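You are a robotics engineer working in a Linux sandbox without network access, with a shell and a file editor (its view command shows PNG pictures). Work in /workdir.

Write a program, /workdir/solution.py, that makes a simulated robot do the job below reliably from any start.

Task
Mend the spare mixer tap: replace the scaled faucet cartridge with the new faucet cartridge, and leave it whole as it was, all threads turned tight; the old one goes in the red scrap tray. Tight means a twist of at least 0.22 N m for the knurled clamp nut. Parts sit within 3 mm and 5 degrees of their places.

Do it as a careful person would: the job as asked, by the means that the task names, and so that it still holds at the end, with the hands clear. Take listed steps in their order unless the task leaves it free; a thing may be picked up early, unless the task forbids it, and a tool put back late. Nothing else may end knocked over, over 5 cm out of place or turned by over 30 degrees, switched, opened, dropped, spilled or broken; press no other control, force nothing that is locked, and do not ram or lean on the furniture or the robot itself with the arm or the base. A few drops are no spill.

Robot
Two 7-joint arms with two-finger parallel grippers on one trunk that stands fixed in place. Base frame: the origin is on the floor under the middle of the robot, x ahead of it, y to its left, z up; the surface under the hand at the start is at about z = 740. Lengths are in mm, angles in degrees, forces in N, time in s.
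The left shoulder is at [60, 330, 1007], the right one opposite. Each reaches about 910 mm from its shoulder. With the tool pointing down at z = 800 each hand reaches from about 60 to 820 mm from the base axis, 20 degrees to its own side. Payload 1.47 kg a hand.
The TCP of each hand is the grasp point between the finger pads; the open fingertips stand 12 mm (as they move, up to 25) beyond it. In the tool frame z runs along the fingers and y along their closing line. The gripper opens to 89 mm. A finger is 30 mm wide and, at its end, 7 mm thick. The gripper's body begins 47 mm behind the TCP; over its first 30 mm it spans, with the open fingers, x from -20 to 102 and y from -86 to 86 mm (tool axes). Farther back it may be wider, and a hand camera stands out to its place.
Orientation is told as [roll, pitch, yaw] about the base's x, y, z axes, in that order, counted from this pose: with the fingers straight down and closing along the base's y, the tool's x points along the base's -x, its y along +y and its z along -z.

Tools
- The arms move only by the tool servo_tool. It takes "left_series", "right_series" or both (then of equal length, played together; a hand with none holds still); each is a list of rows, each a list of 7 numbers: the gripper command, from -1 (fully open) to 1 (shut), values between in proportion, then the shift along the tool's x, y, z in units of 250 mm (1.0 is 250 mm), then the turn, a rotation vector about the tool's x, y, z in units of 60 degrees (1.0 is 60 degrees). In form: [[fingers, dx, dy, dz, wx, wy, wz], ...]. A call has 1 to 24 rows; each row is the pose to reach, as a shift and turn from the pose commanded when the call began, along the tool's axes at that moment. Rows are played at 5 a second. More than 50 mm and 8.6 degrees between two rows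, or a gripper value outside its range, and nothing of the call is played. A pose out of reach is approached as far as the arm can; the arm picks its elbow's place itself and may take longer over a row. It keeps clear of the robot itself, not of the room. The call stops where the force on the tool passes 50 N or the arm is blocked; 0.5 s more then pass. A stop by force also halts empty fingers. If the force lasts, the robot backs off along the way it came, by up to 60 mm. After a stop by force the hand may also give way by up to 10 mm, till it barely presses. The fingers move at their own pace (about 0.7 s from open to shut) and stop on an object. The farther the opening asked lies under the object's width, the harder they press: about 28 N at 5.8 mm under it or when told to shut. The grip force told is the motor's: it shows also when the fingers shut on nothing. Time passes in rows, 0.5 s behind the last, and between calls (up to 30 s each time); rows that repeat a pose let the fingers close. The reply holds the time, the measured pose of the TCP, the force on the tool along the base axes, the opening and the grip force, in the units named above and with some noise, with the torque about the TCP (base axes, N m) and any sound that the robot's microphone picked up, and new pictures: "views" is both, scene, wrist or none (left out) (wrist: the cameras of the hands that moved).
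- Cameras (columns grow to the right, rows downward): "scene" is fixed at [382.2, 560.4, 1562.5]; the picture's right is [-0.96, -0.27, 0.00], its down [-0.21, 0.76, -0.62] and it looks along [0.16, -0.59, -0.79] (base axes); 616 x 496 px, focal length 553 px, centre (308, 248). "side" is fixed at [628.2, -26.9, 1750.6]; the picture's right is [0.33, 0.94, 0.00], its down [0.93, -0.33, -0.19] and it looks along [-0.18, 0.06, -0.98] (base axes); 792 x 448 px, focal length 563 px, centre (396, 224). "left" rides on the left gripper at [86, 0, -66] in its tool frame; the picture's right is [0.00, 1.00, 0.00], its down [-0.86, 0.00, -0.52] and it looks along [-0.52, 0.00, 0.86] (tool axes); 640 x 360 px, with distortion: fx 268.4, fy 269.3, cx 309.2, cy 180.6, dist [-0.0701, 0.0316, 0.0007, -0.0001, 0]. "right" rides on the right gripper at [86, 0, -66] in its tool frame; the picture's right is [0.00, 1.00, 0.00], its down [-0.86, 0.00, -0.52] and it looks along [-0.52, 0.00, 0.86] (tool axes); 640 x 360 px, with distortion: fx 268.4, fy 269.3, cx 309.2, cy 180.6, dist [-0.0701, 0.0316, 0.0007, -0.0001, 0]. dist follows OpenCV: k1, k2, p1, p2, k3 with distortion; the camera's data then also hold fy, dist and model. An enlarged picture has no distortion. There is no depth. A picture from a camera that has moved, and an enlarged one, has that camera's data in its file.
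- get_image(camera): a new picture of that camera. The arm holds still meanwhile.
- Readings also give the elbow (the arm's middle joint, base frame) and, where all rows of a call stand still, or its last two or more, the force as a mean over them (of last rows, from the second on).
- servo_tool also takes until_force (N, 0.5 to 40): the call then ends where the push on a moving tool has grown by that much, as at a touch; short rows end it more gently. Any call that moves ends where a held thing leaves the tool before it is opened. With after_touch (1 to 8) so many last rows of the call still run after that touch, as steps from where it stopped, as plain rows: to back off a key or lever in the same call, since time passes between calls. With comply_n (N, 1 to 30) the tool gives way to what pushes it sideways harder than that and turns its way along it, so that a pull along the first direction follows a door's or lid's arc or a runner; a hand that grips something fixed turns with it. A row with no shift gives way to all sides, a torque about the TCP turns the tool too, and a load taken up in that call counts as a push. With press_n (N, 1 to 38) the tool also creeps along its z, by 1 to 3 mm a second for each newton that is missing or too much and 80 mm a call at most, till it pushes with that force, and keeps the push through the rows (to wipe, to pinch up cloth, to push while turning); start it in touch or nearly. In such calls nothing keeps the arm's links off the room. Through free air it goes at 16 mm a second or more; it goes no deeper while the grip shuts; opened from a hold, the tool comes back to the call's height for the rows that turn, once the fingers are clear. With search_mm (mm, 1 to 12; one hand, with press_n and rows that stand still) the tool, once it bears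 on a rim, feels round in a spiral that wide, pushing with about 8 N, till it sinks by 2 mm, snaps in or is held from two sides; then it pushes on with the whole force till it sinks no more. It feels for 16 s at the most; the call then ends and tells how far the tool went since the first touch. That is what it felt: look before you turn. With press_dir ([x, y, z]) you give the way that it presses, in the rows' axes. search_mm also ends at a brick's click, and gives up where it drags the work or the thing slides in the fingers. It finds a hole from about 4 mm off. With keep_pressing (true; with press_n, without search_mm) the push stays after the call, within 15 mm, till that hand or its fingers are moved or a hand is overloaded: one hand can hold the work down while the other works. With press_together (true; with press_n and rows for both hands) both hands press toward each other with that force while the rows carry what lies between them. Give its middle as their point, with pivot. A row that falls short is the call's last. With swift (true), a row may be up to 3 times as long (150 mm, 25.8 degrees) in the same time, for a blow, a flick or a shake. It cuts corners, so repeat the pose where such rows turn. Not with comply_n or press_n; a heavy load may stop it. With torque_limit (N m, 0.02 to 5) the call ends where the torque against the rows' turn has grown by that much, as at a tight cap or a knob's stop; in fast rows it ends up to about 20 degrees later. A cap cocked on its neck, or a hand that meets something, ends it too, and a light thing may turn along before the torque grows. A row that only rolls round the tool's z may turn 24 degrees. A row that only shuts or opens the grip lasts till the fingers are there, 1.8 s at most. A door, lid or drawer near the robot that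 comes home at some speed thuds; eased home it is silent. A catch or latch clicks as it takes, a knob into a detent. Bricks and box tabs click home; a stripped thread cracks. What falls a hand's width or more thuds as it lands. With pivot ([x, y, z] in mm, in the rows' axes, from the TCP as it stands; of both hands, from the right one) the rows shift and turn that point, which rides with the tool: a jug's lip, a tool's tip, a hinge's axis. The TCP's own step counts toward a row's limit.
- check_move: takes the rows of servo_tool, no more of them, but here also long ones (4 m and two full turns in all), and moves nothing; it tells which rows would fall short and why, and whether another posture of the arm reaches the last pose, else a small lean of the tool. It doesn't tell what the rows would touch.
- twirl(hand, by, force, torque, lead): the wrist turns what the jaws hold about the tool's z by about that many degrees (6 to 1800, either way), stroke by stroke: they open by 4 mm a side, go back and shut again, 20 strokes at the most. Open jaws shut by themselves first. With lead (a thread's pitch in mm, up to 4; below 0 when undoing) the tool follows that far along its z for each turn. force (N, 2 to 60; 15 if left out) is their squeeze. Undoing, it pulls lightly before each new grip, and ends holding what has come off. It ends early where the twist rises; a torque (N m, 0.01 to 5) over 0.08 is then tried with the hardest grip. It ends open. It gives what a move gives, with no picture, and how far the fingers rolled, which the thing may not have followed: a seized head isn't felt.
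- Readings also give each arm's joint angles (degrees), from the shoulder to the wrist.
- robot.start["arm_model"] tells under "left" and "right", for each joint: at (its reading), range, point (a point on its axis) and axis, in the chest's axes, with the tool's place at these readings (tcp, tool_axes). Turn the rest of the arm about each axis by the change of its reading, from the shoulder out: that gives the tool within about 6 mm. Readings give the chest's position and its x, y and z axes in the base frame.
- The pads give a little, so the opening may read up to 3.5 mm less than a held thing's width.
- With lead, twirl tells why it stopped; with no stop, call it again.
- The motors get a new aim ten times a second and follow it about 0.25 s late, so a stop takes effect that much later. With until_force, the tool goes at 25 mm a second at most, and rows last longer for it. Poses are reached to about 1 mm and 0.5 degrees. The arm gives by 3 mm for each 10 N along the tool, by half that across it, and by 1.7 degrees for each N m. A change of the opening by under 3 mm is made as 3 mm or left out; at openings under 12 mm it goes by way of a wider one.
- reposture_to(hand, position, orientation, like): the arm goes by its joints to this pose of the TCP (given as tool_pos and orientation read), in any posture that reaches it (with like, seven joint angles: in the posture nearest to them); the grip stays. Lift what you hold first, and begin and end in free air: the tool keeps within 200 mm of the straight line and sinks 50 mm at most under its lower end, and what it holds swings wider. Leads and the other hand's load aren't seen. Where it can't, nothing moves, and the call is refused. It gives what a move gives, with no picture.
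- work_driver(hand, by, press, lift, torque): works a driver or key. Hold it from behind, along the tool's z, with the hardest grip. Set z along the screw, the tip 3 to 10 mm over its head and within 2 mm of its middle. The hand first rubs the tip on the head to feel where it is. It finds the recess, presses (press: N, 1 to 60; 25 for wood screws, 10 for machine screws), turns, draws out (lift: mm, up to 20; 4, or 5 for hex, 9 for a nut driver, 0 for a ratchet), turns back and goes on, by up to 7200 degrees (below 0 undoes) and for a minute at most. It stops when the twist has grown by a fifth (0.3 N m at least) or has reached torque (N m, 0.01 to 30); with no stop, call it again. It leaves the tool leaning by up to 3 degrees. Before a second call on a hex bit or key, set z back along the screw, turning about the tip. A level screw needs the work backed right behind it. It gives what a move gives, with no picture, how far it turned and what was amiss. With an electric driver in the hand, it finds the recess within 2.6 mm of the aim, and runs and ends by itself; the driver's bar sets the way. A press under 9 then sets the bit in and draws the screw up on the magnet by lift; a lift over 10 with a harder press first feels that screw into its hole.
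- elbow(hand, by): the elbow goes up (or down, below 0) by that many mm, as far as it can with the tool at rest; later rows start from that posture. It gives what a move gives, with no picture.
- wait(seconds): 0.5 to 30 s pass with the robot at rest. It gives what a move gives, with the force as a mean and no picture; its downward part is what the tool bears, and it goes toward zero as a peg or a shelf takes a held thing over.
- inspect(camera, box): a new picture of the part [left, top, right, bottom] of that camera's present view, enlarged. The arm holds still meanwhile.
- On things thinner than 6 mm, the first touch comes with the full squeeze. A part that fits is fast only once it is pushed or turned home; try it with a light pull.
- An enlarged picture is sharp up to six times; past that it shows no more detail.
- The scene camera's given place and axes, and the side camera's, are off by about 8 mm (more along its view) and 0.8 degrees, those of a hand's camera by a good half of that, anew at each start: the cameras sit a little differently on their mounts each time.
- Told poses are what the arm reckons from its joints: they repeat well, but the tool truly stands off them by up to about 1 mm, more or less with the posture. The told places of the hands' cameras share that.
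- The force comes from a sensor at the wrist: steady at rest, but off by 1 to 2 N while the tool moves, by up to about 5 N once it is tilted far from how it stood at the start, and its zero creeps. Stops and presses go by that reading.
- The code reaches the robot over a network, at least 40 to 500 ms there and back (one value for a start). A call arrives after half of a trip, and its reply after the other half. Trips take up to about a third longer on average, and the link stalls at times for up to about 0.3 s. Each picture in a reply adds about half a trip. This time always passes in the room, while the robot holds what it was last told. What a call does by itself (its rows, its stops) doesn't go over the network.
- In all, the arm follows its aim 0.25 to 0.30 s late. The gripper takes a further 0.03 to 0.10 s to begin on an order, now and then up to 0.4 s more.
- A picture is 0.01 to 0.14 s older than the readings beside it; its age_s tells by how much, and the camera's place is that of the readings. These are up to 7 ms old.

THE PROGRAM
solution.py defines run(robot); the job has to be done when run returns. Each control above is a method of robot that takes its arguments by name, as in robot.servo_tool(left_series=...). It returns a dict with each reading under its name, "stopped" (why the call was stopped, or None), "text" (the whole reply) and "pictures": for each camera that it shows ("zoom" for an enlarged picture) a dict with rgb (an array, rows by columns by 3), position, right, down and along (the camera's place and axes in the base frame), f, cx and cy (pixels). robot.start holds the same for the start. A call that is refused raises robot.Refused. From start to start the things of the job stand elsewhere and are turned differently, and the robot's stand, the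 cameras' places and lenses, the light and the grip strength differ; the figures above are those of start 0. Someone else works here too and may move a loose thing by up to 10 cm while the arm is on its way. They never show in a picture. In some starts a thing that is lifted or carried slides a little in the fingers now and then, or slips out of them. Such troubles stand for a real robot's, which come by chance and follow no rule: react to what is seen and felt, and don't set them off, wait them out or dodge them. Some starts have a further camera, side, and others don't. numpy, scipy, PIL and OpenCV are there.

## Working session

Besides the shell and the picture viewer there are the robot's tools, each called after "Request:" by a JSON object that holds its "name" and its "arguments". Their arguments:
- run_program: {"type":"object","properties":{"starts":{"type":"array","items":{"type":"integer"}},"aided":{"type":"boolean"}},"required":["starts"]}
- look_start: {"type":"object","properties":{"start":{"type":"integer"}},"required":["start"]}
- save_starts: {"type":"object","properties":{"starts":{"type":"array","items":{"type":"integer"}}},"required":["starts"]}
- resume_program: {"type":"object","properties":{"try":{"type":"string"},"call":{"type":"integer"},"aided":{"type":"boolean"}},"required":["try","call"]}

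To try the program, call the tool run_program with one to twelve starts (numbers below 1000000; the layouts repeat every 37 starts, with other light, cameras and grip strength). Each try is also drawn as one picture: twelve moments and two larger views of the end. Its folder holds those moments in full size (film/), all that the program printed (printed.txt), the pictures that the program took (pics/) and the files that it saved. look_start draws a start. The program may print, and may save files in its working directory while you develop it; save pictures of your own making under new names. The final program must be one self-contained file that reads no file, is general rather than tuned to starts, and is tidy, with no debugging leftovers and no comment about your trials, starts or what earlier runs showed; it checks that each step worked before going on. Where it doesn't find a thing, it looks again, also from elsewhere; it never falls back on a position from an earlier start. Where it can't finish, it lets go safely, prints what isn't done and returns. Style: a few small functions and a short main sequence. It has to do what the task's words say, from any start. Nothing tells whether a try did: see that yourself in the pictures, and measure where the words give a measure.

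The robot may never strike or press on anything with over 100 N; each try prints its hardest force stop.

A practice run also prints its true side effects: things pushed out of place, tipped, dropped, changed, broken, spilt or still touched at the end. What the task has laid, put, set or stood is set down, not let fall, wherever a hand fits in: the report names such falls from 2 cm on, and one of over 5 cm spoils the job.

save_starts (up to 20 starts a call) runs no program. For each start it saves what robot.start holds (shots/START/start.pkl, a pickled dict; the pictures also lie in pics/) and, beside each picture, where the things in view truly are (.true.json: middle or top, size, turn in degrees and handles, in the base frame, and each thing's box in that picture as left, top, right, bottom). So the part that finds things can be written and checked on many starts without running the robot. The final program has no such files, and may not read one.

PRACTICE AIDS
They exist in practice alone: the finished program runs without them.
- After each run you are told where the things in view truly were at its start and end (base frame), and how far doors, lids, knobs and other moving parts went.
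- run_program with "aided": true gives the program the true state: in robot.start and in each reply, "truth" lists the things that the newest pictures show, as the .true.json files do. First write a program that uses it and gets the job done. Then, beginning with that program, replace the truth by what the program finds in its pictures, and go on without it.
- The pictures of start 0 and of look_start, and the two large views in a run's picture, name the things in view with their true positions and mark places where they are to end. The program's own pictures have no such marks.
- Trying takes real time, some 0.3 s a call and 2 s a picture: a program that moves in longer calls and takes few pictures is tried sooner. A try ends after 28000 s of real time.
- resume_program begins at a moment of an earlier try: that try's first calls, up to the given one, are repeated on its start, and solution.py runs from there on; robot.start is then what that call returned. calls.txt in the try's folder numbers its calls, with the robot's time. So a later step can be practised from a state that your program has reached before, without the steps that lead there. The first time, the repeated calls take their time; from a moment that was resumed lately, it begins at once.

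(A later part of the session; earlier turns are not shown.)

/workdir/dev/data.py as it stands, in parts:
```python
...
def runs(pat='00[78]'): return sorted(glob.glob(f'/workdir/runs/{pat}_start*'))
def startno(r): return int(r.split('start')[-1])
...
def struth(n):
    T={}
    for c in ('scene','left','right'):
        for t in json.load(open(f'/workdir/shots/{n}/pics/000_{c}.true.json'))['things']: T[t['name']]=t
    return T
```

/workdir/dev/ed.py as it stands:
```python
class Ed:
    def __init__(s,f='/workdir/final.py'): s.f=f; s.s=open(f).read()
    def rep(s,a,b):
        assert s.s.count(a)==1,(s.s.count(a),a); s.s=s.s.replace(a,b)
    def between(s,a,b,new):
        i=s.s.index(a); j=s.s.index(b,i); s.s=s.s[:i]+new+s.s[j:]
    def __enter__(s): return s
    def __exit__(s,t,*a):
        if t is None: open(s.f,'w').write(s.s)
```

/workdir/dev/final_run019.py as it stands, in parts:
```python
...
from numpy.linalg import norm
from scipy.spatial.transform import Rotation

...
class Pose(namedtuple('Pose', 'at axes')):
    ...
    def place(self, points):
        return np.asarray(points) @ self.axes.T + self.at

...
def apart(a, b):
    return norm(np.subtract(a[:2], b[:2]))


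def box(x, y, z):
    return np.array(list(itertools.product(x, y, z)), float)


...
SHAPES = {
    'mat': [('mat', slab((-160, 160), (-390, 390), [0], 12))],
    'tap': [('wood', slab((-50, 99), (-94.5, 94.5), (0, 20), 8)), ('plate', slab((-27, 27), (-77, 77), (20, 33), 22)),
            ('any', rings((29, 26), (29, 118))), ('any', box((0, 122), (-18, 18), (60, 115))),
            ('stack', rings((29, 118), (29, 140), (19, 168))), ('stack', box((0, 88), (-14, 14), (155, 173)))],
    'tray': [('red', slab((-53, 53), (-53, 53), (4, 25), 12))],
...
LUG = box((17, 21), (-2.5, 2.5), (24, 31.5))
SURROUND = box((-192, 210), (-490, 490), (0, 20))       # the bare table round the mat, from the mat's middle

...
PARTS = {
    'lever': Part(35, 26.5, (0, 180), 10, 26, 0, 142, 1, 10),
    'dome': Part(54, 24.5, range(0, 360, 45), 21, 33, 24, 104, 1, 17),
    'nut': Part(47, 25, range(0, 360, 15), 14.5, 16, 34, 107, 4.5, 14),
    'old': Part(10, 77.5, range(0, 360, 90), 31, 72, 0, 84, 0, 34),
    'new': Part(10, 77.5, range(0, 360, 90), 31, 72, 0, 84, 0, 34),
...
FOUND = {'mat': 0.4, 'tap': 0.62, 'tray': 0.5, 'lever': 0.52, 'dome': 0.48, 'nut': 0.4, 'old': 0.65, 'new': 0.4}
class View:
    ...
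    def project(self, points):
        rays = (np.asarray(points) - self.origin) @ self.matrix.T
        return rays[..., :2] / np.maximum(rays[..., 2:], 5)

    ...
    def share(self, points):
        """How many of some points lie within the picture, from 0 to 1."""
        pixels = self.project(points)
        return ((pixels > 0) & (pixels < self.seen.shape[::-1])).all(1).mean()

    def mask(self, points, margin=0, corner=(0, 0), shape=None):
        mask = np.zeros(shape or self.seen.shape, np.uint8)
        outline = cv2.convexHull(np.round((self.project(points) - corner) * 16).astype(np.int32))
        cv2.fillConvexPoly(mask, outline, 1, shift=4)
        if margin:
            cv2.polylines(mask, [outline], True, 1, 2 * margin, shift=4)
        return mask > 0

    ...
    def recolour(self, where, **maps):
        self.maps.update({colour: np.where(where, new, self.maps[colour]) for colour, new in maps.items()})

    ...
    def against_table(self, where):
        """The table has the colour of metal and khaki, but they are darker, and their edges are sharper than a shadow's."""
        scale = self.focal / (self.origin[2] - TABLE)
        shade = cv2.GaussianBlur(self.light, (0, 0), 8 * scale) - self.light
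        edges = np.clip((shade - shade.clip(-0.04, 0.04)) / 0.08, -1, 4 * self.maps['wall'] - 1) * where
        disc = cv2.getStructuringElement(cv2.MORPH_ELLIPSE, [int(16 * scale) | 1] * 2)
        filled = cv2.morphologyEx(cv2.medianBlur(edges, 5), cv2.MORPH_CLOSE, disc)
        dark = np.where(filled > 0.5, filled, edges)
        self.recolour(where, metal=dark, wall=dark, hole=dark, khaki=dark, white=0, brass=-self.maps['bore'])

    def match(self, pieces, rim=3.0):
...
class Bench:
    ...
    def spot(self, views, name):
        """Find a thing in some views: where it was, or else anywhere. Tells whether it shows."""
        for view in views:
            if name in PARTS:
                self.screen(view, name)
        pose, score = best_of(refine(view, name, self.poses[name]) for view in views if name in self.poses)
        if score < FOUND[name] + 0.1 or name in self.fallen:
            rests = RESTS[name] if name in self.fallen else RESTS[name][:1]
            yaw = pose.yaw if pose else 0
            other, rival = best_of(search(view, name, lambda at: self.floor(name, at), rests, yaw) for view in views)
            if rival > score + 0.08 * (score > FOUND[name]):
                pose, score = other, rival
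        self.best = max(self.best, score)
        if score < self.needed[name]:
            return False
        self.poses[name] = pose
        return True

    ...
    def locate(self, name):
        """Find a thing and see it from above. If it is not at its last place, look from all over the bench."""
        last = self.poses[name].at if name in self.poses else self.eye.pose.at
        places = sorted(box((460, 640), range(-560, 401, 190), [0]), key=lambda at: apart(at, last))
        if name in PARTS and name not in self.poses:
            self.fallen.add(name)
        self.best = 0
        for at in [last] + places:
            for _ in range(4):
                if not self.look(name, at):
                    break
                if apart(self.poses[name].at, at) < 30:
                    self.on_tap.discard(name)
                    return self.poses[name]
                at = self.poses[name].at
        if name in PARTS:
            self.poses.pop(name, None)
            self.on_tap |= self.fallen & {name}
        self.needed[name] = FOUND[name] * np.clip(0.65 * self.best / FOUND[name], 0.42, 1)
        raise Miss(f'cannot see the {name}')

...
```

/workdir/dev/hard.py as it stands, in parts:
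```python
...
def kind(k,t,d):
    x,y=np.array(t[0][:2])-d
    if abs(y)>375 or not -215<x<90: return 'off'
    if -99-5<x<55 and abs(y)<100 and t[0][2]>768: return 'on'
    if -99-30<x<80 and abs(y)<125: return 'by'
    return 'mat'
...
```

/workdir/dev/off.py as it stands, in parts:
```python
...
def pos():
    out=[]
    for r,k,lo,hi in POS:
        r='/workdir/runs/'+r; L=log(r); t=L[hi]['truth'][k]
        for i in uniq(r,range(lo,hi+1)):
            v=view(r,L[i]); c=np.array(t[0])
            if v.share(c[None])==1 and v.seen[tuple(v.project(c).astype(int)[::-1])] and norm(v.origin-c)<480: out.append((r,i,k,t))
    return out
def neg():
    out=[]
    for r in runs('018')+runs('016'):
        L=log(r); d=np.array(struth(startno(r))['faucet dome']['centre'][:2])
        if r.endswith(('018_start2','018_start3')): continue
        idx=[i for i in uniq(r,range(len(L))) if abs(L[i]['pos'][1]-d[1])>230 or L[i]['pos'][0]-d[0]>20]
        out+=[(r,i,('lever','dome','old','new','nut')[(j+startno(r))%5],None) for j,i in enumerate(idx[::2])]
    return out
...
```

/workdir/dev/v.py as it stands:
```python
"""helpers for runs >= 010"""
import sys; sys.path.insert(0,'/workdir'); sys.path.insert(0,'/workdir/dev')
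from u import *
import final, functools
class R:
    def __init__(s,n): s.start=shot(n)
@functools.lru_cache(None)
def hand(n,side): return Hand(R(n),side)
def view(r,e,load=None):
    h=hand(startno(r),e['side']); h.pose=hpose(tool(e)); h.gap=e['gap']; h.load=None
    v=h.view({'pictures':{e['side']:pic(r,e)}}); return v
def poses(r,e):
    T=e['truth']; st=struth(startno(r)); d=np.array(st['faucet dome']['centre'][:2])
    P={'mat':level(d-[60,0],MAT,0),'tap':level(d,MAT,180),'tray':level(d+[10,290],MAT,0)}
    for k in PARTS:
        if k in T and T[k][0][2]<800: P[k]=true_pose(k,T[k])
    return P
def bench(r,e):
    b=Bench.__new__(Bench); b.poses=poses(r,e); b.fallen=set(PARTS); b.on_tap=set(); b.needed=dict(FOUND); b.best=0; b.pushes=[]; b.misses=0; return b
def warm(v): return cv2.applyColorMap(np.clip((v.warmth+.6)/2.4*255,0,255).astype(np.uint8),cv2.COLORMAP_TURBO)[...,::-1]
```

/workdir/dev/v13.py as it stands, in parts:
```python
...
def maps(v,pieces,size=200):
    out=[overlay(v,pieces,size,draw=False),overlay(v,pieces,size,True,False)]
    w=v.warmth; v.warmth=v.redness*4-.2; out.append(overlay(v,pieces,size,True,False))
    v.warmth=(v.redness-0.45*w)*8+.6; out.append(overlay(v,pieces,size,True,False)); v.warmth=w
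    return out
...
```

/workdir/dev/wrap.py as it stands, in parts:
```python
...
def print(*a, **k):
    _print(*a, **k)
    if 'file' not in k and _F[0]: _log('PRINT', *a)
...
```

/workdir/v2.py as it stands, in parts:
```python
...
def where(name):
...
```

```bash
cd /workdir && sed -n 800,1200p final.py
```

```text
    """Gives the best grasp on a loose part, a quarter turn that is free there, and whether the hold will be square.
    A part that is hemmed in, or is missed again and again, is tried with a leaning hand and pushed, by turns."""
    pose = bench.poses[name]
    choices, width = grasps(name, pose)

    def room(grasp, by=0):
        return bench.elbow_room(hand, name, pose.then(grasp).moved(0, by), width + PLAY)

    def swing(grasp, by=0):
        return hand.wrist(pose.then(grasp).moved(0, by)) - hand.wrist(hand.pose)
    grasp = max(choices, key=lambda grasp: min(room(grasp), 20) - 0.02 * abs(swing(grasp)) - 12 * hinders(grasp))
    awkward = name in bench.fallen and (bench.misses > 3 or bench.room(pose.place(points_of(name)), name) < 3)
    if room(grasp) > 4 and not awkward:
        quarters = (q for q in (90, -90) if len(choices) > 2 and abs(swing(grasp, q) - swing(grasp)) < 100
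                    and min(room(grasp, q / 2), room(grasp, q)) > 8)
        return grasp, next(quarters, 0), bench.covers('mat', pose.at)
    choices = [leaning(straight.place(-fingertip(width) * UP), straight.yaw, lean, width).seen_from(pose)
               for straight in map(pose.then, choices) for lean in (0, 20, -20)]
    grasp = max(choices, key=lambda grasp: min(room(grasp), 15) + 5 * pose.then(grasp).upright)
    if (room(grasp) < 4 or bench.misses % 2 == 0) and push_clear(bench, hand, name):
        raise Miss('it had to be pushed clear')
    if room(grasp) < 1:
        raise Miss('there is no room to take it')
    return grasp, 0, False


def pick_up(bench, hand, name, checked=False):
    """Take a loose part, looking at it again on the way down. Tells whether it is held squarely."""
    if name == 'new' and bench.poses[name].upright > 0.8:
        find_lug(bench, hand)
    pose = bench.poses[name]
    grasp, quarter, square = choose_grasp(bench, hand, name)
    width = grasps(name, pose)[1]
    hand.open_for(width)
    hand.travel(pose.then(grasp).moved(45 * UP), 3)
    view = hand.view()
    if not bench.verify(view, name, 15):
        raise Miss('it is not where it was')
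    if name in bench.fallen and (square or name == 'lever') and not checked and turned_over(bench, hand, view, name):
        return pick_up(bench, hand, name, True)
    target = bench.poses[name].then(grasp)
    hand.open_for(width)
    hand.move(target.moved(45 * UP), 2)
    if hand.feel(target.at, 5) and hand.pose.at[2] > target.at[2] + (3 if square else 10):
        raise Miss('the fingers met something')
    if square and bench.verify(hand.view(), name, 6):
        hand.move(bench.poses[name].then(grasp))
    elif square and not bench.misses:       # next time the look from above has to do, as a shiny part may mirror other colours
        raise Miss('it is not between the fingers')
    grip(bench, hand, name, grasp, quarter)
    return square


def put_down(bench, hand, pose):
    """Set a hand's load down by feel. One that touches early hangs askew, and a light push turns it flat."""
    name, target, bench.eye = hand.load, pose.then(hand.grasp), hand
    hand.travel(target.moved(min(70, hand.over(target.at).at[2] - target.at[2]) * UP), 3)
    if not hand.feel(target.at - 15 * UP):
        raise Miss('there is nothing under it')
    if hand.pose.at[2] > target.at[2] + 20:
        hand.feel(target.at + 5 * UP, 10)
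        bench.fallen.add(name)
    hand.let_go()
    bench.poses[name] = pose
    bench.locate(name)


def hand_over(bench, giver):
    """Turn a part that is held the wrong way so that its top faces the other hand, which takes it from there."""
    name, taker, held = giver.load, giver.other, giver.grasp
    ahead, side, top = turn(0, 5).T * [[1], [taker.sign], [1]]
    axes = axes_of(top, side) @ axes_of(held.axes[:, 0 if held.upright < -0.8 else 2], UP).T
    pose = Pose(np.array([np.clip(bench.poses['mat'].at[0] - 40, 460, 505), 0, 1060]), axes)
    target = Pose(pose.place(PARTS[name].grip * UP), axes_of(ahead, side))
    giver.rise()
    giver.unfold(pose.at)
    giver.move(pose.then(held))
    taker.open_for(PARTS[name].width)
    taker.move(target.moved(220 * side), 6)
    taker.move(target.moved(50 * side))
    if taker.feel(target.at, 5) and norm(taker.pose.at - target.at) > 16:
        raise Miss('the other hand met something')
    taker.shut(name)
    taker.grasp = target.seen_from(pose)
    giver.let_go()
    giver.back_off(60)


def hover(bench):
    """Bring the worker over the tap. Where the fingers felt its axis is kept, unless the picture shows it moved."""
    felt = bench.poses['tap'].at
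    if apart(bench.locate('tap').at, felt) < 5:
        bench.poses['tap'] = bench.poses['tap']._replace(at=felt)


def feel_top(bench, name):
    """Touch a part on the tap with the fingertips. Gives how far it stands over its seat."""
    hand, part = bench.worker, PARTS[name]
    hover(bench)
    seat = bench.seat(name)
    top = seat.place((part.height + fingertip(part.tips)) * UP)
    along_spout = [hand.over(top, seat.yaw + by) for by in (0, 180)]
    hand.jaws(part.tips)
    hand.travel(min(along_spout, key=lambda pose: abs(hand.wrist(pose) + 120 * hand.sign)))
    seated = top + bench.seated.get(part.seat, -1) * UP
    hand.feel(seated - 7 * UP)
    if hand.pose.at[2] < seated[2] - 2.2:
        bench.on_tap.discard(name)
        raise Miss('it is not on the tap')
    return hand.pose.at[2] - top[2]


def regrip(bench, wrist):
    """Let the nut go, turn the wrist to an angle and take the nut again."""
    hand = bench.worker
    height = hand.pose.at[2]
    hand.let_go()
    hand.stroke(wrist - hand.wrist(hand.pose))
    hand.move(level(bench.poses['tap'].at, height, hand.pose.yaw))
    hand.shut('nut')


def unscrew(bench, risen):
    """Undo the nut stroke by stroke, till it follows a light pull. At the thread's end it may catch and turn the tap."""
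    hand, lead = bench.worker, PITCH * STROKE / 360
    for _ in range(9):
        near_end, start = risen > PARTS['nut'].proud - 1.2, hand.pose.at
        if near_end:
            if not hand.feel(start + 10 * UP, 8):
                return
            hand.feel(start, 8)
        regrip(bench, -STROKE / 2)
        hand.stroke(STROKE, lead, torque_limit=0.5 if near_end else 2)
        risen += lead
    hand.let_go()
    raise Miss('it does not come undone')


def take_off(bench, name):
    """Take the topmost part off the tap."""
    hand, part = bench.worker, PARTS[name]
    height = feel_top(bench, name)
    seated = bench.seated.setdefault(part.seat, height)
    hand.back_off(4)
    hand.open_for(part.width)
    seat = bench.seat(name).moved(height * UP)
    if hand.feel(seat.place(part.grip * UP), 5) and hand.pose.at[2] > seat.at[2] + part.grip + 3:
        raise Miss('the fingers met something')
    quarter = 0 if name == 'lever' else -90 * np.sign(hand.wrist(hand.pose))
    grip(bench, hand, name, level((0, 0), part.grip, hand.pose.yaw - seat.yaw), quarter)
    if quarter:
        bench.poses['tap'].at[:2] = hand.pose.at[:2]
    if name == 'nut':
        unscrew(bench, height - seated)
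    start = hand.pose.at
    if hand.feel(start + min(40, CLEAR - start[2]) * UP, 25) or hand.force[2] < -5:
        hand.feel(start, 25)
        hand.let_go()
        raise Miss('it does not come off')
    bench.on_tap.discard(name)


def set_on(bench, name):
    """Lower the worker's load onto its seat. Where it meets a rim, feel for the way in. Then let go."""
    hand, part, seat = bench.worker, PARTS[name], bench.seat(name)
    if name == 'nut' or (name == 'dome' and not hand.reaches(seat.then(hand.grasp))):
        seat = level(seat.at, seat.at[2], hand.over(seat.at).yaw - hand.grasp.yaw)
    target = seat.then(hand.grasp)
    hand.travel(hand.over(target.at, target.yaw))
    hand.heard = ''
    if not hand.feel(target.at - 10 * UP):
        raise Miss('the tap is not there')
    if hand.pose.at[2] > target.at[2] + part.proud + 3:
        hand.press(8, 5)
    rim, caught = target.at[2] + part.perch - 4, name in ('nut', 'dome')
    for _ in range(2):
        height = hand.pose.at[2]
        if height > rim:
            caught |= 'held from two sides' in hand.press(8, 3, search_mm=6)
        if hand.pose.at[2] > height - 3:
            break
    if hand.pose.at[2] > rim + 15 * caught:
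        raise Miss('it does not go on')
    hand.let_go()
    bench.on_tap.add(name)


def tighten(hand):
    """Turn on by small steps while the twist on the resting wrist grows. Tells whether it is enough."""
    for step in range(16):
        hand.play([[0, 0, 0, 0, 0, -2.5]] * 4)
        if hand.twist > TIGHT or (step > 2 and hand.twist < 0.08) or hand.wrist(hand.pose) < -165:
            break
    return hand.twist > 0.75 * TIGHT


def screw_on(bench, height):
    """Run the nut down stroke by stroke, slowly on the last half turn, and tighten it."""
    hand, turned = bench.worker, 0
    hand.back_off(10)
    hand.jaws(0)        # on the square stem: this turns the cartridge to the middle of its play
    hand.open_for(PARTS['nut'].width)
    hand.feel(bench.seat('nut').place((height + PARTS['nut'].grip) * UP), 5)
    thread = 360 * PARTS['nut'].proud / PITCH
    for _ in range(16):
        if not hand.load or hand.wrist(hand.pose) < 10 - STROKE / 2:
            regrip(bench, STROKE / 2)
        start = hand.wrist(hand.pose)
        by = start + STROKE / 2
        if not turned:
            stopped = hand.stroke(-by, press_n=4, torque_limit=0.5)
        elif turned + by < thread - 120:
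            stopped = hand.stroke(-by, -PITCH * by / 360, torque_limit=0.5)
        else:
            stopped = hand.stroke(-min(by, 150), -PITCH * min(by, 150) / 360, 6.5, torque_limit=0.15)
        if stopped and tighten(hand):
            return hand.let_go()
        turned += start - hand.wrist(hand.pose)
    hand.let_go()
    raise Miss('it does not get tight')


def press_home(hand):
    """Push a part down with the fingertips till it is heard to snap in."""
    for force in (26, 34):
        hand.press(force)
        hand.back_off(force)
        if 'snap' in hand.heard:
            return
    raise Miss('it does not snap in')


def lay_aside(bench, name, users):
    """See that a part lies on the mat, if it is on the tap or in a hand."""
    if name in bench.on_tap:
        take_off(bench, name)
    for hand in bench.hands:
        if hand.load == name:
            put_down(bench, hand, bench.free_spot(hand, {hand, *users}))


def fetch(bench, hand, name):
    """Get a loose part into a hand, the right way up. The other hand helps where it lies out of reach or the wrong way."""
    for _ in range(5):
        bench.eye = hand
        bench.locate(name)
        finder = bench.eye
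        square = pick_up(bench, finder, name)
        right_way = finder.grasp.upright > 0.8 or name == 'old'
        if square and right_way and finder is hand:
            return
        if square and not right_way and not hinders(finder.grasp):
            hand_over(bench, finder)
        lay_aside(bench, name, [hand])
    raise Miss('cannot get hold of it')


# ------------------------------------------------------------------------------------------------- steps

def survey(bench, name):
    """Find a thing in the first pictures, or look round for it."""
    if bench.failures or not bench.spot([hand.first_view for hand in bench.hands], name):
        bench.locate(name)


def approach(bench, name):
    """Choose the hand that works at the tap: the right one, unless that is at the end of its reach."""
    bench.eye = min(bench.hands, key=lambda hand: max(apart(bench.poses[name].at, hand.shoulder), REACH - 25))
    bench.locate(name)
    bench.worker = bench.eye


def remove(bench, name):
    """Take a part off the tap, and see it lie on the mat."""
    lay_aside(bench, name, [])
    if name not in bench.poses:
        bench.locate(name)


def scrap(bench, name):
    """Take a part off the tap, and see it lie in the tray."""
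    hand = min(bench.hands, key=lambda hand: apart(bench.poses['tray'].at, hand.shoulder))
    if apart(bench.poses['tray'].at, bench.worker.shoulder) < REACH:
        hand = bench.worker
    if name in bench.on_tap:
        take_off(bench, name)
    if hand.load != name:
        lay_aside(bench, name, [hand])
        if bench.failures and bench.covers('tray', bench.locate(name).place(middle_of(name))):
            return
        fetch(bench, hand, name)
    bench.eye = hand
    put_down(bench, hand, hand.laying(bench.locate('tray').at, MAT + 4))
    if not bench.covers('tray', bench.poses[name].at):
        raise Miss('it is not in the tray')


def fit(bench, name):
    """Put a part on the tap, screw or press it home, and feel that it is as low as the one taken off."""
    hand, part = bench.worker, PARTS[name]
    seated = bench.seated[part.seat]
    if name not in bench.on_tap or bench.failures % 2 == 0:
        lay_aside(bench, name, [hand])
        if bench.failures and name in bench.poses:
            hover(bench)
        fetch(bench, hand, name)
        set_on(bench, name)
    height = feel_top(bench, name)
    if name != 'new' and height < seated + part.proud + 4:
        if name == 'nut':
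            screw_on(bench, height)
        else:
            press_home(hand)
        height = feel_top(bench, name)
    if abs(height - seated) > 2.2:
        raise Miss('it is not down on its seat')


def persist(bench, step, name):
    """Try a step till it works."""
    bench.failures = 0
    while bench.failures < TRIES:
        try:
            return step(bench, name)
        except Miss as miss:
            bench.failures += 1
            bench.misses += 1
            print(f'{step.__name__} {name}: {miss}')
    raise Stuck(f'{TRIES} tries have failed')


def withdraw(bench):
    """Set down whatever is held, and take the hands away."""
    for hand in sorted(bench.hands, key=lambda hand: not hand.load):
        try:
            if hand.load:
                put_down(bench, hand, bench.free_spot(hand, [hand]))
            hand.park()
        except (Miss, Stuck, hand.robot.Refused) as trouble:
            print(f'the {hand.side} hand could not withdraw: {trouble}')


def run(robot):
    bench = Bench(robot)
    steps = [(survey, 'mat'), (survey, 'tap'), (survey, 'tray'), (survey, 'new'), (approach, 'tap'),
             (remove, 'lever'), (remove, 'dome'), (remove, 'nut'), (scrap, 'old'),
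             (fit, 'new'), (fit, 'nut'), (fit, 'dome'), (fit, 'lever')]
    try:
        while steps:
            persist(bench, *steps[0])
            steps.pop(0)
        print('The tap is mended.')
    except Exception as trouble:    # whatever it is, the hands still have to let go and withdraw
        print(f'Stopped: {trouble}. Not done:', ', '.join(f'{step.__name__} {name}' for step, name in steps))
    withdraw(bench)
```

```bash
cd /workdir && cat dev/hard.py; echo ------; cat dev/hardeval.py; echo ------; cat dev/off.py; echo -----; cat dev/v24.py; ls runs | tail -30
```

```text
"""test set of fallen parts; python hard.py build | eval [filter]"""
from v import *
import pickle, multiprocessing as mp
def kind(k,t,d):
    x,y=np.array(t[0][:2])-d
    if abs(y)>375 or not -215<x<90: return 'off'
    if -99-5<x<55 and abs(y)<100 and t[0][2]>768: return 'on'
    if -99-30<x<80 and abs(y)<125: return 'by'
    return 'mat'
def build():
    S=[]
    for r in runs('01[23568]'):
        try: L=log(r)
        except Exception: continue
        n=startno(r); d=np.array(struth(n)['faucet dome']['centre'][:2]); seen=[]
        for i,e in enumerate(L):
            if not re.search('look|pick_up',e['tag']): continue
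            for k in PARTS:
                t=e['truth'].get(k)
                if not t or t[0][2]>812 or not any(k in l for l in [LINES(r).get(i,'')]): continue
                o=np.array(e['data']['position']); c=np.array(t[0])
                if apart(e['pos'],c)>110: continue
                key=np.array([*o,*c,t[1],t[2]])
                if any(kk==k and abs(key-q).max()<12 for kk,q in seen): continue
                seen.append((k,key)); S.append((r,i,k,kind(k,t,d),'far' if e['pos'][2]>900 else 'near'))
    pickle.dump(S,open('hard.pkl','wb'))
    import collections; print(sorted(collections.Counter(s[2:] for s in S).items()))
import re
@functools.lru_cache(None)
def LINES(r):
    out={}; last=None
    for l in open(r+'/trace.txt'):
        m=re.search(r' p(\d\d\d)\.png',l)
        if m: last=int(m[1]); out[last]=''
        m=re.search(r'> (?:spot|verify) (\w+)|PRINT \w+ (\w+): it is not where',l)
        if m and last is not None and not out[last]: out[last]=m[1] or m[2]
    return out
if __name__=='__main__':
    if sys.argv[1]=='build': build()
------
"""python hardeval.py TAG [kinds] [names]: evaluate spot/refine on the hard set; results in tmp/TAG.pkl"""
from hard import *
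def cls(u): return 0 if u>.75 else 2 if u<-.75 else 1
def one(s):
    r,i,k,kd,fn=s; e=log(r)[i]; t=e['truth'][k]; b=bench(r,e); b.poses.pop(k,None); v=view(r,e); c=np.array(t[0]); tp=true_pose(k,t)
    b.needed[k]=-2
    if kd!='off' and not LOW: b.needed[k]=FOUND[k]
    if v.share(c[None])<1: return None
    if fn=='far':
        b.spot([v],k); p=b.poses.get(k); sc=b.best
        if p is None: return (s,sc,999,False,None)
    else:
        if 40<t[2]<140 and k=='lever': return None
        b.screen(v,k); p,sc=refine(v,k,tp.moved([2,-2,0]))
    return (s,sc,apart(p.place(middle_of(k)),c),cls(p.upright)==cls(np.cos(np.radians(t[2]))),tuple(p))
LOW=False
def report(R):
    import collections
    G=collections.defaultdict(list)
    for s,sc,err,ok,p in R: G[s[2:]].append((sc,err,ok))
    for g in sorted(G):
        a=np.array(G[g],float); good=a[:,1]<(12 if g[0]=='lever' else 8)
        print(f'{g[0]:5} {g[1]:3} {g[2]:4} n{len(a):3} good {good.sum():3} +way {(good&(a[:,2]>0)).sum():3} wrong {((~good)&(a[:,1]<900)).sum():3} none {(a[:,1]>900).sum():3} score good {np.percentile(a[good,0],[10,50]).round(2) if good.any() else ""} err {np.median(a[good,1]) if good.any() else 0:.1f} bad {np.sort(a[~good,0])[::-1][:4].round(2)}')
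if __name__=='__main__':
    S=pickle.load(open('hard.pkl','rb')); kinds=sys.argv[2].split(',') if len(sys.argv)>2 else ['on','by','mat']; names=sys.argv[3].split(',') if len(sys.argv)>3 else list(PARTS)
    S=[s for j,s in enumerate(S) if s[3] in kinds and s[2] in names and (s[3]!='mat' or j%(4 if s[4]=='far' else 2)==0)]
    cv2.setNumThreads(1)
    with mp.Pool(2) as P: R=[x for x in P.map(one,S,8) if x]
    pickle.dump(R,open(f'../tmp/{sys.argv[1]}.pkl','wb')); report(R)
------
from hard import *
import final
POS=[('018_start2','lever',50,88),('018_start2','dome',8,88),('018_start3','lever',45,80),('018_start13','new',68,82),('015_start3','dome',17,19)]
def uniq(r,idx):
    L=log(r); seen=[]
    for i in idx:
        e=L[i]; k=np.array(e['pos']+e['ori'])
        if e['pos'][2]>900 and not (8<e['gap']<12 and 'scrap' in e['tag']+'scrap') and not any(abs(k-q).max()<15 for q in seen): seen.append(k); yield i
def pos():
    out=[]
    for r,k,lo,hi in POS:
        r='/workdir/runs/'+r; L=log(r); t=L[hi]['truth'][k]
        for i in uniq(r,range(lo,hi+1)):
            v=view(r,L[i]); c=np.array(t[0])
            if v.share(c[None])==1 and v.seen[tuple(v.project(c).astype(int)[::-1])] and norm(v.origin-c)<480: out.append((r,i,k,t))
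    return out
def neg():
    out=[]
    for r in runs('018')+runs('016'):
        L=log(r); d=np.array(struth(startno(r))['faucet dome']['centre'][:2])
        if r.endswith(('018_start2','018_start3')): continue
        idx=[i for i in uniq(r,range(len(L))) if abs(L[i]['pos'][1]-d[1])>230 or L[i]['pos'][0]-d[0]>20]
        out+=[(r,i,('lever','dome','old','new','nut')[(j+startno(r))%5],None) for j,i in enumerate(idx[::2])]
    return out
def one(a):
    (r,i,k,t),par=a
    e=log(r)[i]; b=bench(r,e); own=b.poses.pop(k,None); v=view(r,e); b.screen(v,k)
    if t is None and own: v.hide(own.place(points_of(k))); v.hide(own.at+box((-50,50),(-50,50),(0,30)))
    def floor(at):
        f=b.floor(k,at)
        if t is None: return f if not b.covers('mat',at,-20) else None
        return f if apart(at,t[0])<90 else None
    p,sc=search(v,k,floor,RESTS[k])
    return ((r,i,k,'off' if t else 'neg','far'),sc,apart(p.place(middle_of(k)),t[0]) if t and p else 999,True,tuple(p) if p else None)
if __name__=='__main__':
    cv2.setNumThreads(1); A,B=pos(),neg(); print(len(A),len(B))
    for par in eval(sys.argv[1]):
        with mp.Pool(2) as P: R=P.map(one,[(a,par) for a in A+B],4)
        pickle.dump(R,open('../tmp/off.pkl','wb')); print(par)
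        for k in PARTS:
            print('  ',k,'pos',' '.join(f'{sc:.2f}/{err:.0f}' for s,sc,err,_,_ in R if s[2]==k and s[3]=='off'),'| neg',np.sort([sc for s,sc,*_ in R if s[2]==k and s[3]=='neg'])[::-1][:7].round(2))
-----
from hard import *
T=[]
for r,i,k in eval(sys.argv[1]):
    r=f'/workdir/runs/019_start{r}'; e=log(r)[i]; b=bench(r,e); b.poses.pop(k,None); v=view(r,e); b.screen(v,k); c=np.array(e['truth'][k][0])
    p,sc=search(v,k,lambda at:b.floor(k,at) if apart(at,c)<90 else None,RESTS[k])
    pcs=pieces_of(k,p) if p else []
    pts=v.project(c+box((-70,70),(-70,70),[0])); cc=pts.mean(0); h=np.ptp(pts,axis=0).max()*.5; S=240; kk=S/2/h; A=np.array([[kk,0,S/2-kk*cc[0]],[0,kk,S/2-kk*cc[1]]])
    m=v.maps[{'nut':'brass','old':'khaki','new':'blue'}.get(k,'metal')]*v.seen; ims=[]
    for src in ((255*(v.rgb/255.)**.6).astype(np.uint8),warm(v),np.repeat(((m+1)*127).astype(np.uint8)[...,None],3,2)):
        im=cv2.warpAffine(np.ascontiguousarray(src),A,(S,S))
        for _,q in pcs*(len(ims)>1): cv2.polylines(im,[cv2.convexHull(np.round((v.project(q)*kk+A[:,2])*16).astype(np.int32))],True,(255,0,255),1,cv2.LINE_AA,4)
        ims.append(im)
    im=np.hstack(ims); cv2.putText(im,f'{r[-7:]}:{i} {k} s{sc:.2f} e{apart(p.place(middle_of(k)),c) if p else 0:.0f} u{p.upright if p else 0:.1f}',(2,12),0,.45,(255,255,0),1); T.append(im)
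sheet(T,3)
017_start351
017_start389
017_start420
017_start450
017_start504
017_start76
018_start0
018_start1
018_start12
018_start13
018_start17
018_start2
018_start3
018_start4
018_start5
018_start6
018_start8
018_start9
019_start0
019_start1
019_start12
019_start14
019_start17
019_start18
019_start2
019_start3
019_start4
019_start5
019_start7
019_start9
```

```bash
cd /workdir/dev && cat v.py | head -70; cat > off2.py <<'EOF'
"""off-mat positives from run 019 + phantoms; python off2.py"""
from off import *
def pos2():
    out=[]
    for r in runs('019'):
        L=log(r); d=np.array(struth(startno(r))['faucet dome']['centre'][:2]); seen=[]
        for i,e in enumerate(L):
            if e['pos'][2]<900 or 'look' not in e['tag']: continue
            for k in PARTS:
                t=e['truth'].get(k)
                if not t or t[0][2]>780 or t[0][2]<700 or kind(k,t,d)!='off' or apart(e['pos'],t[0])>150: continue
                if k=='old' and 'tray' in e['truth'] and apart(e['truth']['tray'][0],t[0])<60: continue
                key=np.array([*e['pos'],*t[0]])
                if any(kk==k and abs(key-q).max()<25 for kk,q in seen): continue
                v=view(r,e); c=np.array(t[0])
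                if v.share(c[None])<1 or not v.seen[tuple(v.project(c).astype(int)[::-1])]: continue
                seen.append((k,key)); out.append((r,i,k,t))
    return out
if __name__=='__main__':
    cv2.setNumThreads(1)
    try: A,B=pickle.load(open('off2set.pkl','rb'))
    except Exception: A,B=pos2()+pos(),neg(); pickle.dump((A,B),open('off2set.pkl','wb'))
    print(len(A),len(B))
    with mp.Pool(2) as P: R=P.map(one,[(a,0) for a in A+B],4)
    pickle.dump(R,open('../tmp/off.pkl','wb'))
    T={(r,i,k):t for r,i,k,t in A}
    for k in PARTS:
        print('  ',k,'pos',' '.join(f'{s[0][-2:].strip("t")}:{s[1]}[{T[s[:3]][2]:.0f}]{sc:.2f}/{err:.0f}/{p[1][2,2] if p else 0:.0f}' for s,sc,err,_,p in R if s[2]==k and s[3]=='off'),'| neg',np.sort([sc for s,sc,*_ in R if s[2]==k and s[3]=='neg'])[::-1][:7].round(2))
EOF
export OMP_NUM_THREADS=1; time python off2.py
```

```text
"""helpers for runs >= 010"""
import sys; sys.path.insert(0,'/workdir'); sys.path.insert(0,'/workdir/dev')
from u import *
import final, functools
class R:
    def __init__(s,n): s.start=shot(n)
@functools.lru_cache(None)
def hand(n,side): return Hand(R(n),side)
def view(r,e,load=None):
    h=hand(startno(r),e['side']); h.pose=hpose(tool(e)); h.gap=e['gap']; h.load=None
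    v=h.view({'pictures':{e['side']:pic(r,e)}}); return v
def poses(r,e):
    T=e['truth']; st=struth(startno(r)); d=np.array(st['faucet dome']['centre'][:2])
    P={'mat':level(d-[60,0],MAT,0),'tap':level(d,MAT,180),'tray':level(d+[10,290],MAT,0)}
    for k in PARTS:
        if k in T and T[k][0][2]<800: P[k]=true_pose(k,T[k])
    return P
def bench(r,e):
    b=Bench.__new__(Bench); b.poses=poses(r,e); b.fallen=set(PARTS); b.on_tap=set(); b.needed=dict(FOUND); b.best=0; b.pushes=[]; b.misses=0; return b
def warm(v): return cv2.applyColorMap(np.clip((v.warmth+.6)/2.4*255,0,255).astype(np.uint8),cv2.COLORMAP_TURBO)[...,::-1]
66 103
   lever pos 0:88[177]0.67/2/-1 0:89[177]0.66/1/-1 1:32[20]0.66/3/1 2:20[20]0.80/2/1 2:37[177]0.33/69/0 2:38[177]0.25/53/0 2:39[177]0.37/10/0 2:41[177]0.32/60/0 3:2[167]0.78/2/1 3:3[167]0.80/1/1 3:5[167]0.72/4/1 3:25[168]0.68/7/1 3:32[168]0.69/3/0 5:26[176]0.75/1/-1 5:63[170]0.78/3/-1 7:72[169]0.86/1/-1 7:78[171]0.79/1/-1 9:74[177]0.49/7/0 9:75[177]0.49/6/-1 9:77[177]0.48/1/-1 2:50[177]0.66/6/-1 2:51[177]0.69/5/-1 2:52[177]0.66/3/-1 3:45[177]0.56/14/1 3:46[177]0.69/7/-1 3:65[177]0.60/6/-1 | neg [0.51 0.28 0.28 0.27 0.26 0.25 0.25]
   dome pos 1:51[180]0.40/4/-1 1:52[180]0.35/4/-1 1:53[180]0.43/8/0 14:47[8]0.50/5/-1 3:17[0]0.51/1/1 3:38[180]0.39/1/-1 3:92[180]0.38/1/-1 4:11[180]0.36/2/0 4:12[180]0.31/14/0 4:86[180]0.43/4/0 4:88[180]0.38/14/0 7:8[0]0.36/2/1 7:9[0]0.43/4/0 2:8[180]0.68/4/0 2:9[180]0.72/16/0 2:50[180]0.76/18/0 3:18[95]0.43/2/0 3:19[95]0.59/4/0 | neg [0.29 0.26 0.24 0.22 0.22 0.22 0.2 ]
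   nut pos 0:10[180]0.27/17/0 0:12[180]0.25/15/0 0:16[180]0.20/14/0 0:89[180]0.20/15/0 1:10[0]0.78/4/1 | neg [-1 -1 -1 -1 -1 -1 -1]
   old pos 14:12[0]0.46/3/1 14:13[0]0.41/19/0 18:17[90]0.68/3/0 | neg [0.42 0.29 0.29 0.21 0.2  0.19 0.17]
   new pos 17:7[90]0.47/23/0 17:8[90]0.50/5/0 17:13[90]0.53/6/0 17:18[90]0.50/22/0 4:86[90]0.37/30/0 4:87[90]0.41/29/0 4:88[90]0.37/30/0 4:89[90]0.39/41/0 4:90[90]0.30/33/0 13:68[103]0.56/8/0 13:69[103]0.52/28/0 13:70[103]0.50/8/0 13:79[103]0.38/32/0 13:82[103]0.56/29/0 | neg [ 0.02  0.02 -1.   -1.   -1.   -1.   -1.  ]
real	1m25.966s
user	2m41.647s
sys	0m0.646s
```

```bash
cd /workdir/dev && export OMP_NUM_THREADS=1 && python v24.py "[(17,7,'new'),(17,18,'new'),(4,87,'new'),(0,10,'nut'),(0,12,'nut'),(4,11,'dome'),(4,88,'dome'),(7,8,'dome'),(2,39,'lever')]"
```

```text
(no output)
```

View /workdir/tmp/m.png

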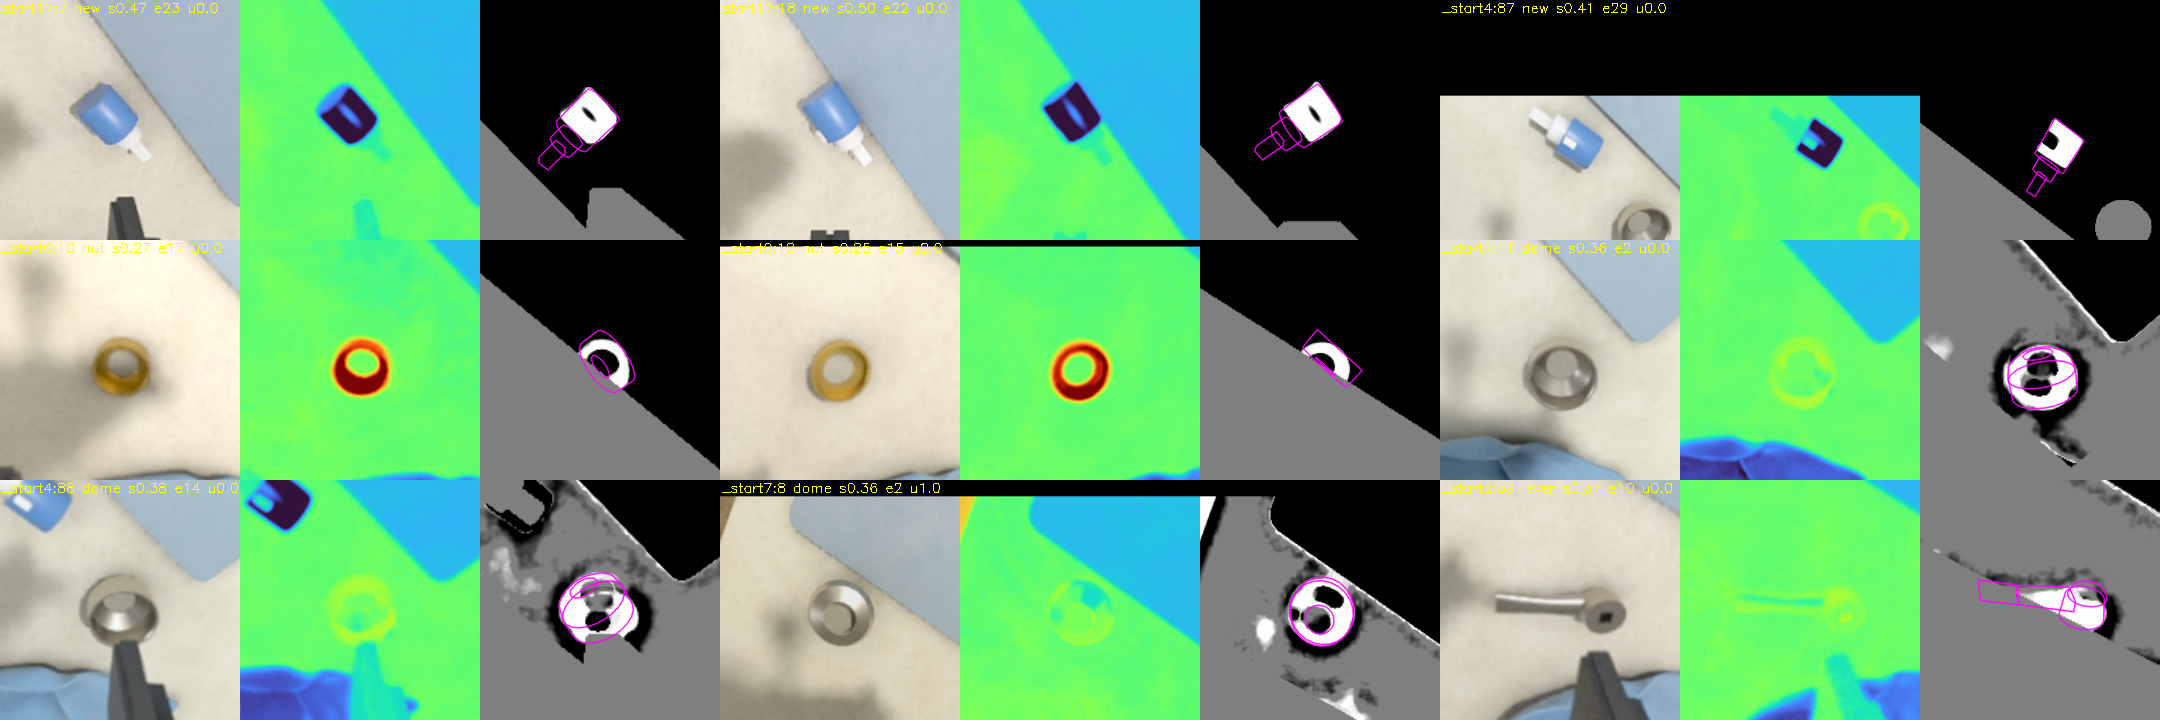

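```bash
cd /workdir/dev && export OMP_NUM_THREADS=1 && cat > t1.py <<'EOF'
from off import *
A,B=pickle.load(open('off2set.pkl','rb'))
for r,i,k,t in A:
    if k!='new': continue
    e=log(r)[i]; v=view(r,e); c=np.array(t[0]); b=bench(r,e)
    m=v.mask(c+box((-45,45),(-45,45),[0]))&~v.mask(b.poses['mat'].place(SHAPES['mat'][0][1]*1.03))&(v.seen>0)
    w=v.warmth[m]; print(r[-7:],i,np.histogram(w,np.arange(0.1,.8,.05))[0])
tw=[]
for r,i,k,t in B:
    e=log(r)[i]; v=view(r,e); b=bench(r,e)
    m=v.mask(b.poses['mat'].at+SURROUND)&~v.mask(b.poses['mat'].place(SHAPES['mat'][0][1]*1.03))&(v.seen>0)
    tw.append((startno(r),np.median(v.warmth[m]).round(2)))
print(sorted(set(tw)))
EOF
python t1.py
```

```text
start17 7 [  18   47   37  114  190  158 2049  236    0    0    0    0    0]
start17 8 [  43   34   47  153  259  184 2452  490    0    0    0    0    0]
start17 13 [  26   25   28  131  125   93 1662  680    9    0    0    0    0]
start17 18 [  25   21   28  138  147   91 2034  223    0    0    0    0    0]
_start4 86 [  42   55   65  404  264  245 4078  145    0    0    0    0    0]
_start4 87 [  41   70   87  523  349  323 4495  151    0    0    0    0    0]
_start4 88 [  38   48   62  303  284  235 3320  266    0    0    0    0    0]
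_start4 89 [  37   60   63  105  392  252 2339  785    0    0    0    0    0]
_start4 90 [  45   51   60  345  266  209 2867  121    0    0    0    0    0]
start13 68 [ 27  21  35  57 861 158 212 301   3   0   0   0   0]
start13 69 [ 21  30  39 119 525 110 220  92  10   0   0   0   0]
start13 70 [  28   43   68  277 1017  149  330  190   29    0    0    0    0]
start13 79 [ 12  13  20  51 125 101 311 126   0   0   0   0   0]
start13 82 [ 28  21  49 192 934 134 385 206   7   0   0   0   0]
[(0, np.float32(0.35)), (0, np.float32(0.4)), (0, np.float32(0.41)), (0, np.float32(0.42)), (0, np.float32(0.43)), (1, np.float32(0.35)), (1, np.float32(0.4)), (1, np.float32(0.43)), (1, np.float32(0.44)), (2, np.float32(0.43)), (2, np.float32(0.44)), (2, np.float32(0.45)), (3, np.float32(0.43)), (3, np.float32(0.44)), (4, np.float32(0.31)), (4, np.float32(0.34)), (4, np.float32(0.38)), (4, np.float32(0.39)), (4, np.float32(0.41)), (4, np.float32(0.43)), (5, np.float32(0.32)), (5, np.float32(0.41)), (5, np.float32(0.43)), (5, np.float32(0.44)), (5, np.float32(0.45)), (6, np.float32(0.43)), (6, np.float32(0.44)), (6, np.float32(0.45)), (6, np.float32(0.46)), (7, np.float32(0.31)), (7, np.float32(0.43)), (8, np.float32(0.45)), (9, np.float32(0.35)), (9, np.float32(0.38)), (9, np.float32(0.39)), (9, np.float32(0.4)), (9, np.float32(0.43)), (9, np.float32(0.44)), (12, np.float32(0.41)), (12, np.float32(0.43)), (12, np.float32(0.44)), (12, np.float32(0.45)), (13, np.float32(0.35)), (13, np.float32(0.4)), (13, np.float32(0.41)), (13, np.float32(0.44)), (15, np.float32(0.42)), (15, np.float32(0.43)), (15, np.float32(0.44)), (17, np.float32(0.36)), (17, np.float32(0.4)), (17, np.float32(0.41)), (17, np.float32(0.42)), (17, np.float32(0.43)), (17, np.float32(0.44))]
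```

```bash
cd /workdir/dev && export OMP_NUM_THREADS=1 && cat > e1.py <<'EOF'
from ed import *
with Ed() as e:
    e.rep("from scipy.spatial.transform import Rotation","from scipy.ndimage import binary_fill_holes\nfrom scipy.spatial.transform import Rotation")
    e.rep("(-490, 490), (0, 20))","(-550, 550), (0, 20))")
    e.rep('''        filled = cv2.morphologyEx(cv2.medianBlur(edges, 5), cv2.MORPH_CLOSE, disc)
        dark = np.where(filled > 0.5, filled, edges)
        self.recolour(where, metal=dark, wall=dark, hole=dark, khaki=dark, white=0, brass=-self.maps['bore'])
''','''        closed = cv2.morphologyEx(cv2.medianBlur(edges, 5), cv2.MORPH_CLOSE, disc)
        dark = np.where(binary_fill_holes(closed > 0.5), np.maximum(closed, 0.5), edges)
        white = np.clip((0.38 - self.warmth) / 0.04, -1, self.maps['white'])
        self.recolour(where, metal=dark, wall=dark, hole=dark, khaki=dark, white=white, brass=-self.maps['bore'])
''')
    e.rep('''        self.best = max(self.best, score)
        if score < self.needed[name]:
            return False
''','''        if score < self.needed[name]:
            self.best = max(self.best, score)
            return False
''')
    e.rep("np.clip(0.65 * self.best / FOUND[name], 0.42, 1)","np.clip(0.75 * self.best / FOUND[name], 0.42, 1)")
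EOF
python e1.py; time python off2.py
```

```text
66 103
   lever pos 0:88[177]0.69/2/-1 0:89[177]0.69/1/-1 1:32[20]0.66/3/1 2:20[20]0.80/2/1 2:37[177]0.53/5/0 2:38[177]0.66/1/-1 2:39[177]0.70/3/-1 2:41[177]0.64/1/-1 3:2[167]0.78/2/1 3:3[167]0.80/1/1 3:5[167]0.72/4/1 3:25[168]0.68/7/1 3:32[168]0.69/3/0 5:26[176]0.75/1/-1 5:63[170]0.78/3/-1 7:72[169]0.86/1/-1 7:78[171]0.79/1/-1 9:74[177]0.71/0/-1 9:75[177]0.62/3/-1 9:77[177]0.72/1/-1 2:50[177]0.66/6/-1 2:51[177]0.69/5/-1 2:52[177]0.66/3/-1 3:45[177]0.55/14/1 3:46[177]0.69/7/-1 3:65[177]0.60/6/-1 | neg [0.59 0.51 0.46 0.41 0.36 0.35 0.29]
   dome pos 1:51[180]0.73/8/1 1:52[180]0.68/0/0 1:53[180]0.69/7/0 14:47[8]0.71/2/0 3:17[0]0.73/1/1 3:38[180]0.71/1/-1 3:92[180]0.71/1/-1 4:11[180]0.68/2/0 4:12[180]0.31/14/0 4:86[180]0.43/4/0 4:88[180]0.61/14/0 7:8[0]0.66/2/1 7:9[0]0.69/3/0 2:8[180]0.69/4/0 2:9[180]0.72/16/0 2:50[180]0.76/18/0 3:18[95]0.43/2/0 3:19[95]0.59/4/0 | neg [0.48 0.46 0.29 0.26 0.24 0.22 0.22]
   nut pos 0:10[180]0.69/1/-1 0:12[180]0.71/0/-1 0:16[180]0.67/1/-1 0:89[180]0.58/2/-1 1:10[0]0.78/4/1 | neg [ 0.11 -1.   -1.   -1.   -1.   -1.   -1.  ]
   old pos 14:12[0]0.56/3/1 14:13[0]0.51/9/1 18:17[90]0.68/3/0 | neg [0.6  0.53 0.46 0.45 0.45 0.44 0.42]
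   new pos 17:7[90]0.57/7/0 17:8[90]0.69/6/0 17:13[90]0.69/6/0 17:18[90]0.64/7/0 4:86[90]0.62/3/0 4:87[90]0.62/2/0 4:88[90]0.62/2/0 4:89[90]0.61/2/0 4:90[90]0.57/1/0 13:68[103]0.54/7/0 13:69[103]0.53/8/0 13:70[103]0.66/10/0 13:79[103]0.37/25/0 13:82[103]0.64/7/0 | neg [0.31 0.3  0.3  0.28 0.24 0.23 0.23]
real	1m45.825s
user	3m27.623s
sys	0m0.962s
```

```bash
cd /workdir/dev && export OMP_NUM_THREADS=1 && cat offshow.py; python - <<'EOF'
from off import *
R=pickle.load(open('../tmp/off.pkl','rb'))
for s,sc,err,_,p in sorted(R,key=lambda x:-x[1]):
    if s[3]=='neg' and sc>0.33:
        d=np.array(struth(startno(s[0]))['faucet dome']['centre'][:2])-[60,0]
        print(s[0][-11:],s[1],s[2],round(sc,2),(p[0][:2]-d).round())
EOF
```

```text
from hard import *
import final
final.SIG,final.DZ,final.SAT=eval(sys.argv[2]) if len(sys.argv)>2 else (6,.03,.08)
R=pickle.load(open(f'../tmp/off.pkl','rb')); cond=eval('lambda k,kd,sc,err:'+sys.argv[1]); T=[]
for (r,i,k,kd,fn),sc,err,ok,p in R:
    if not p or not cond(k,kd,sc,err): continue
    e=log(r)[i]; b=bench(r,e); b.poses.pop(k,None); v=view(r,e); b.screen(v,k); c=Pose(*p).place(middle_of(k))
    pcs=pieces_of(k,Pose(*p))
    pts=v.project(c+box((-55,55),(-55,55),[0])); cc=pts.mean(0); h=np.ptp(pts,axis=0).max()*.55; S=200; kk=S/2/h; A=np.array([[kk,0,S/2-kk*cc[0]],[0,kk,S/2-kk*cc[1]]])
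    m=v.maps[{'nut':'brass','old':'khaki','new':'blue'}.get(k,'metal')]*v.seen
    ims=[]
    for src in ((255*(v.rgb/255.)**.6).astype(np.uint8),np.repeat(((m+1)*127).astype(np.uint8)[...,None],3,2)):
        im=cv2.warpAffine(np.ascontiguousarray(src),A,(S,S))
        for _,q in pcs*len(ims): cv2.polylines(im,[cv2.convexHull(np.round((v.project(q)*kk+A[:,2])*16).astype(np.int32))],True,(255,0,255),1,cv2.LINE_AA,4)
        ims.append(im)
    im=np.hstack(ims); cv2.putText(im,f'{r[-11:].strip("/s")}:{i} {k} s{sc:.2f} e{err:.0f} u{p[1][2,2]:.1f}',(2,12),0,.42,(255,255,0),1); T.append(im)
print(len(T)); sheet(T[:40],5)
018_start12 42 old 0.6 [140. 536.]
/018_start1 17 lever 0.59 [195. 529.]
016_start13 39 old 0.53 [203. 354.]
/016_start3 20 lever 0.51 [157. 285.]
016_start13 18 dome 0.48 [ 38. 515.]
018_start13 46 dome 0.46 [ 66. 512.]
018_start17 52 old 0.46 [117. 519.]
018_start13 44 lever 0.46 [138. 521.]
/016_start5 15 old 0.45 [104. 515.]
/018_start9 42 old 0.45 [ 60. 521.]
/016_start6 10 old 0.44 [149. 514.]
/018_start6 32 old 0.42 [192. 518.]
016_start13 16 lever 0.41 [187. 493.]
016_start17 38 old 0.4 [127. 515.]
016_start17 33 lever 0.36 [202. 510.]
/018_start0 21 old 0.36 [ 249. -199.]
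018_start17 47 lever 0.35 [199. 511.]
/018_start4 81 old 0.35 [ -5. 517.]
```

```bash
cd /workdir/dev && export OMP_NUM_THREADS=1 && python offshow.py "(kd=='neg' and sc>0.45) or (kd=='off' and k=='dome')"
```

```text
27
```

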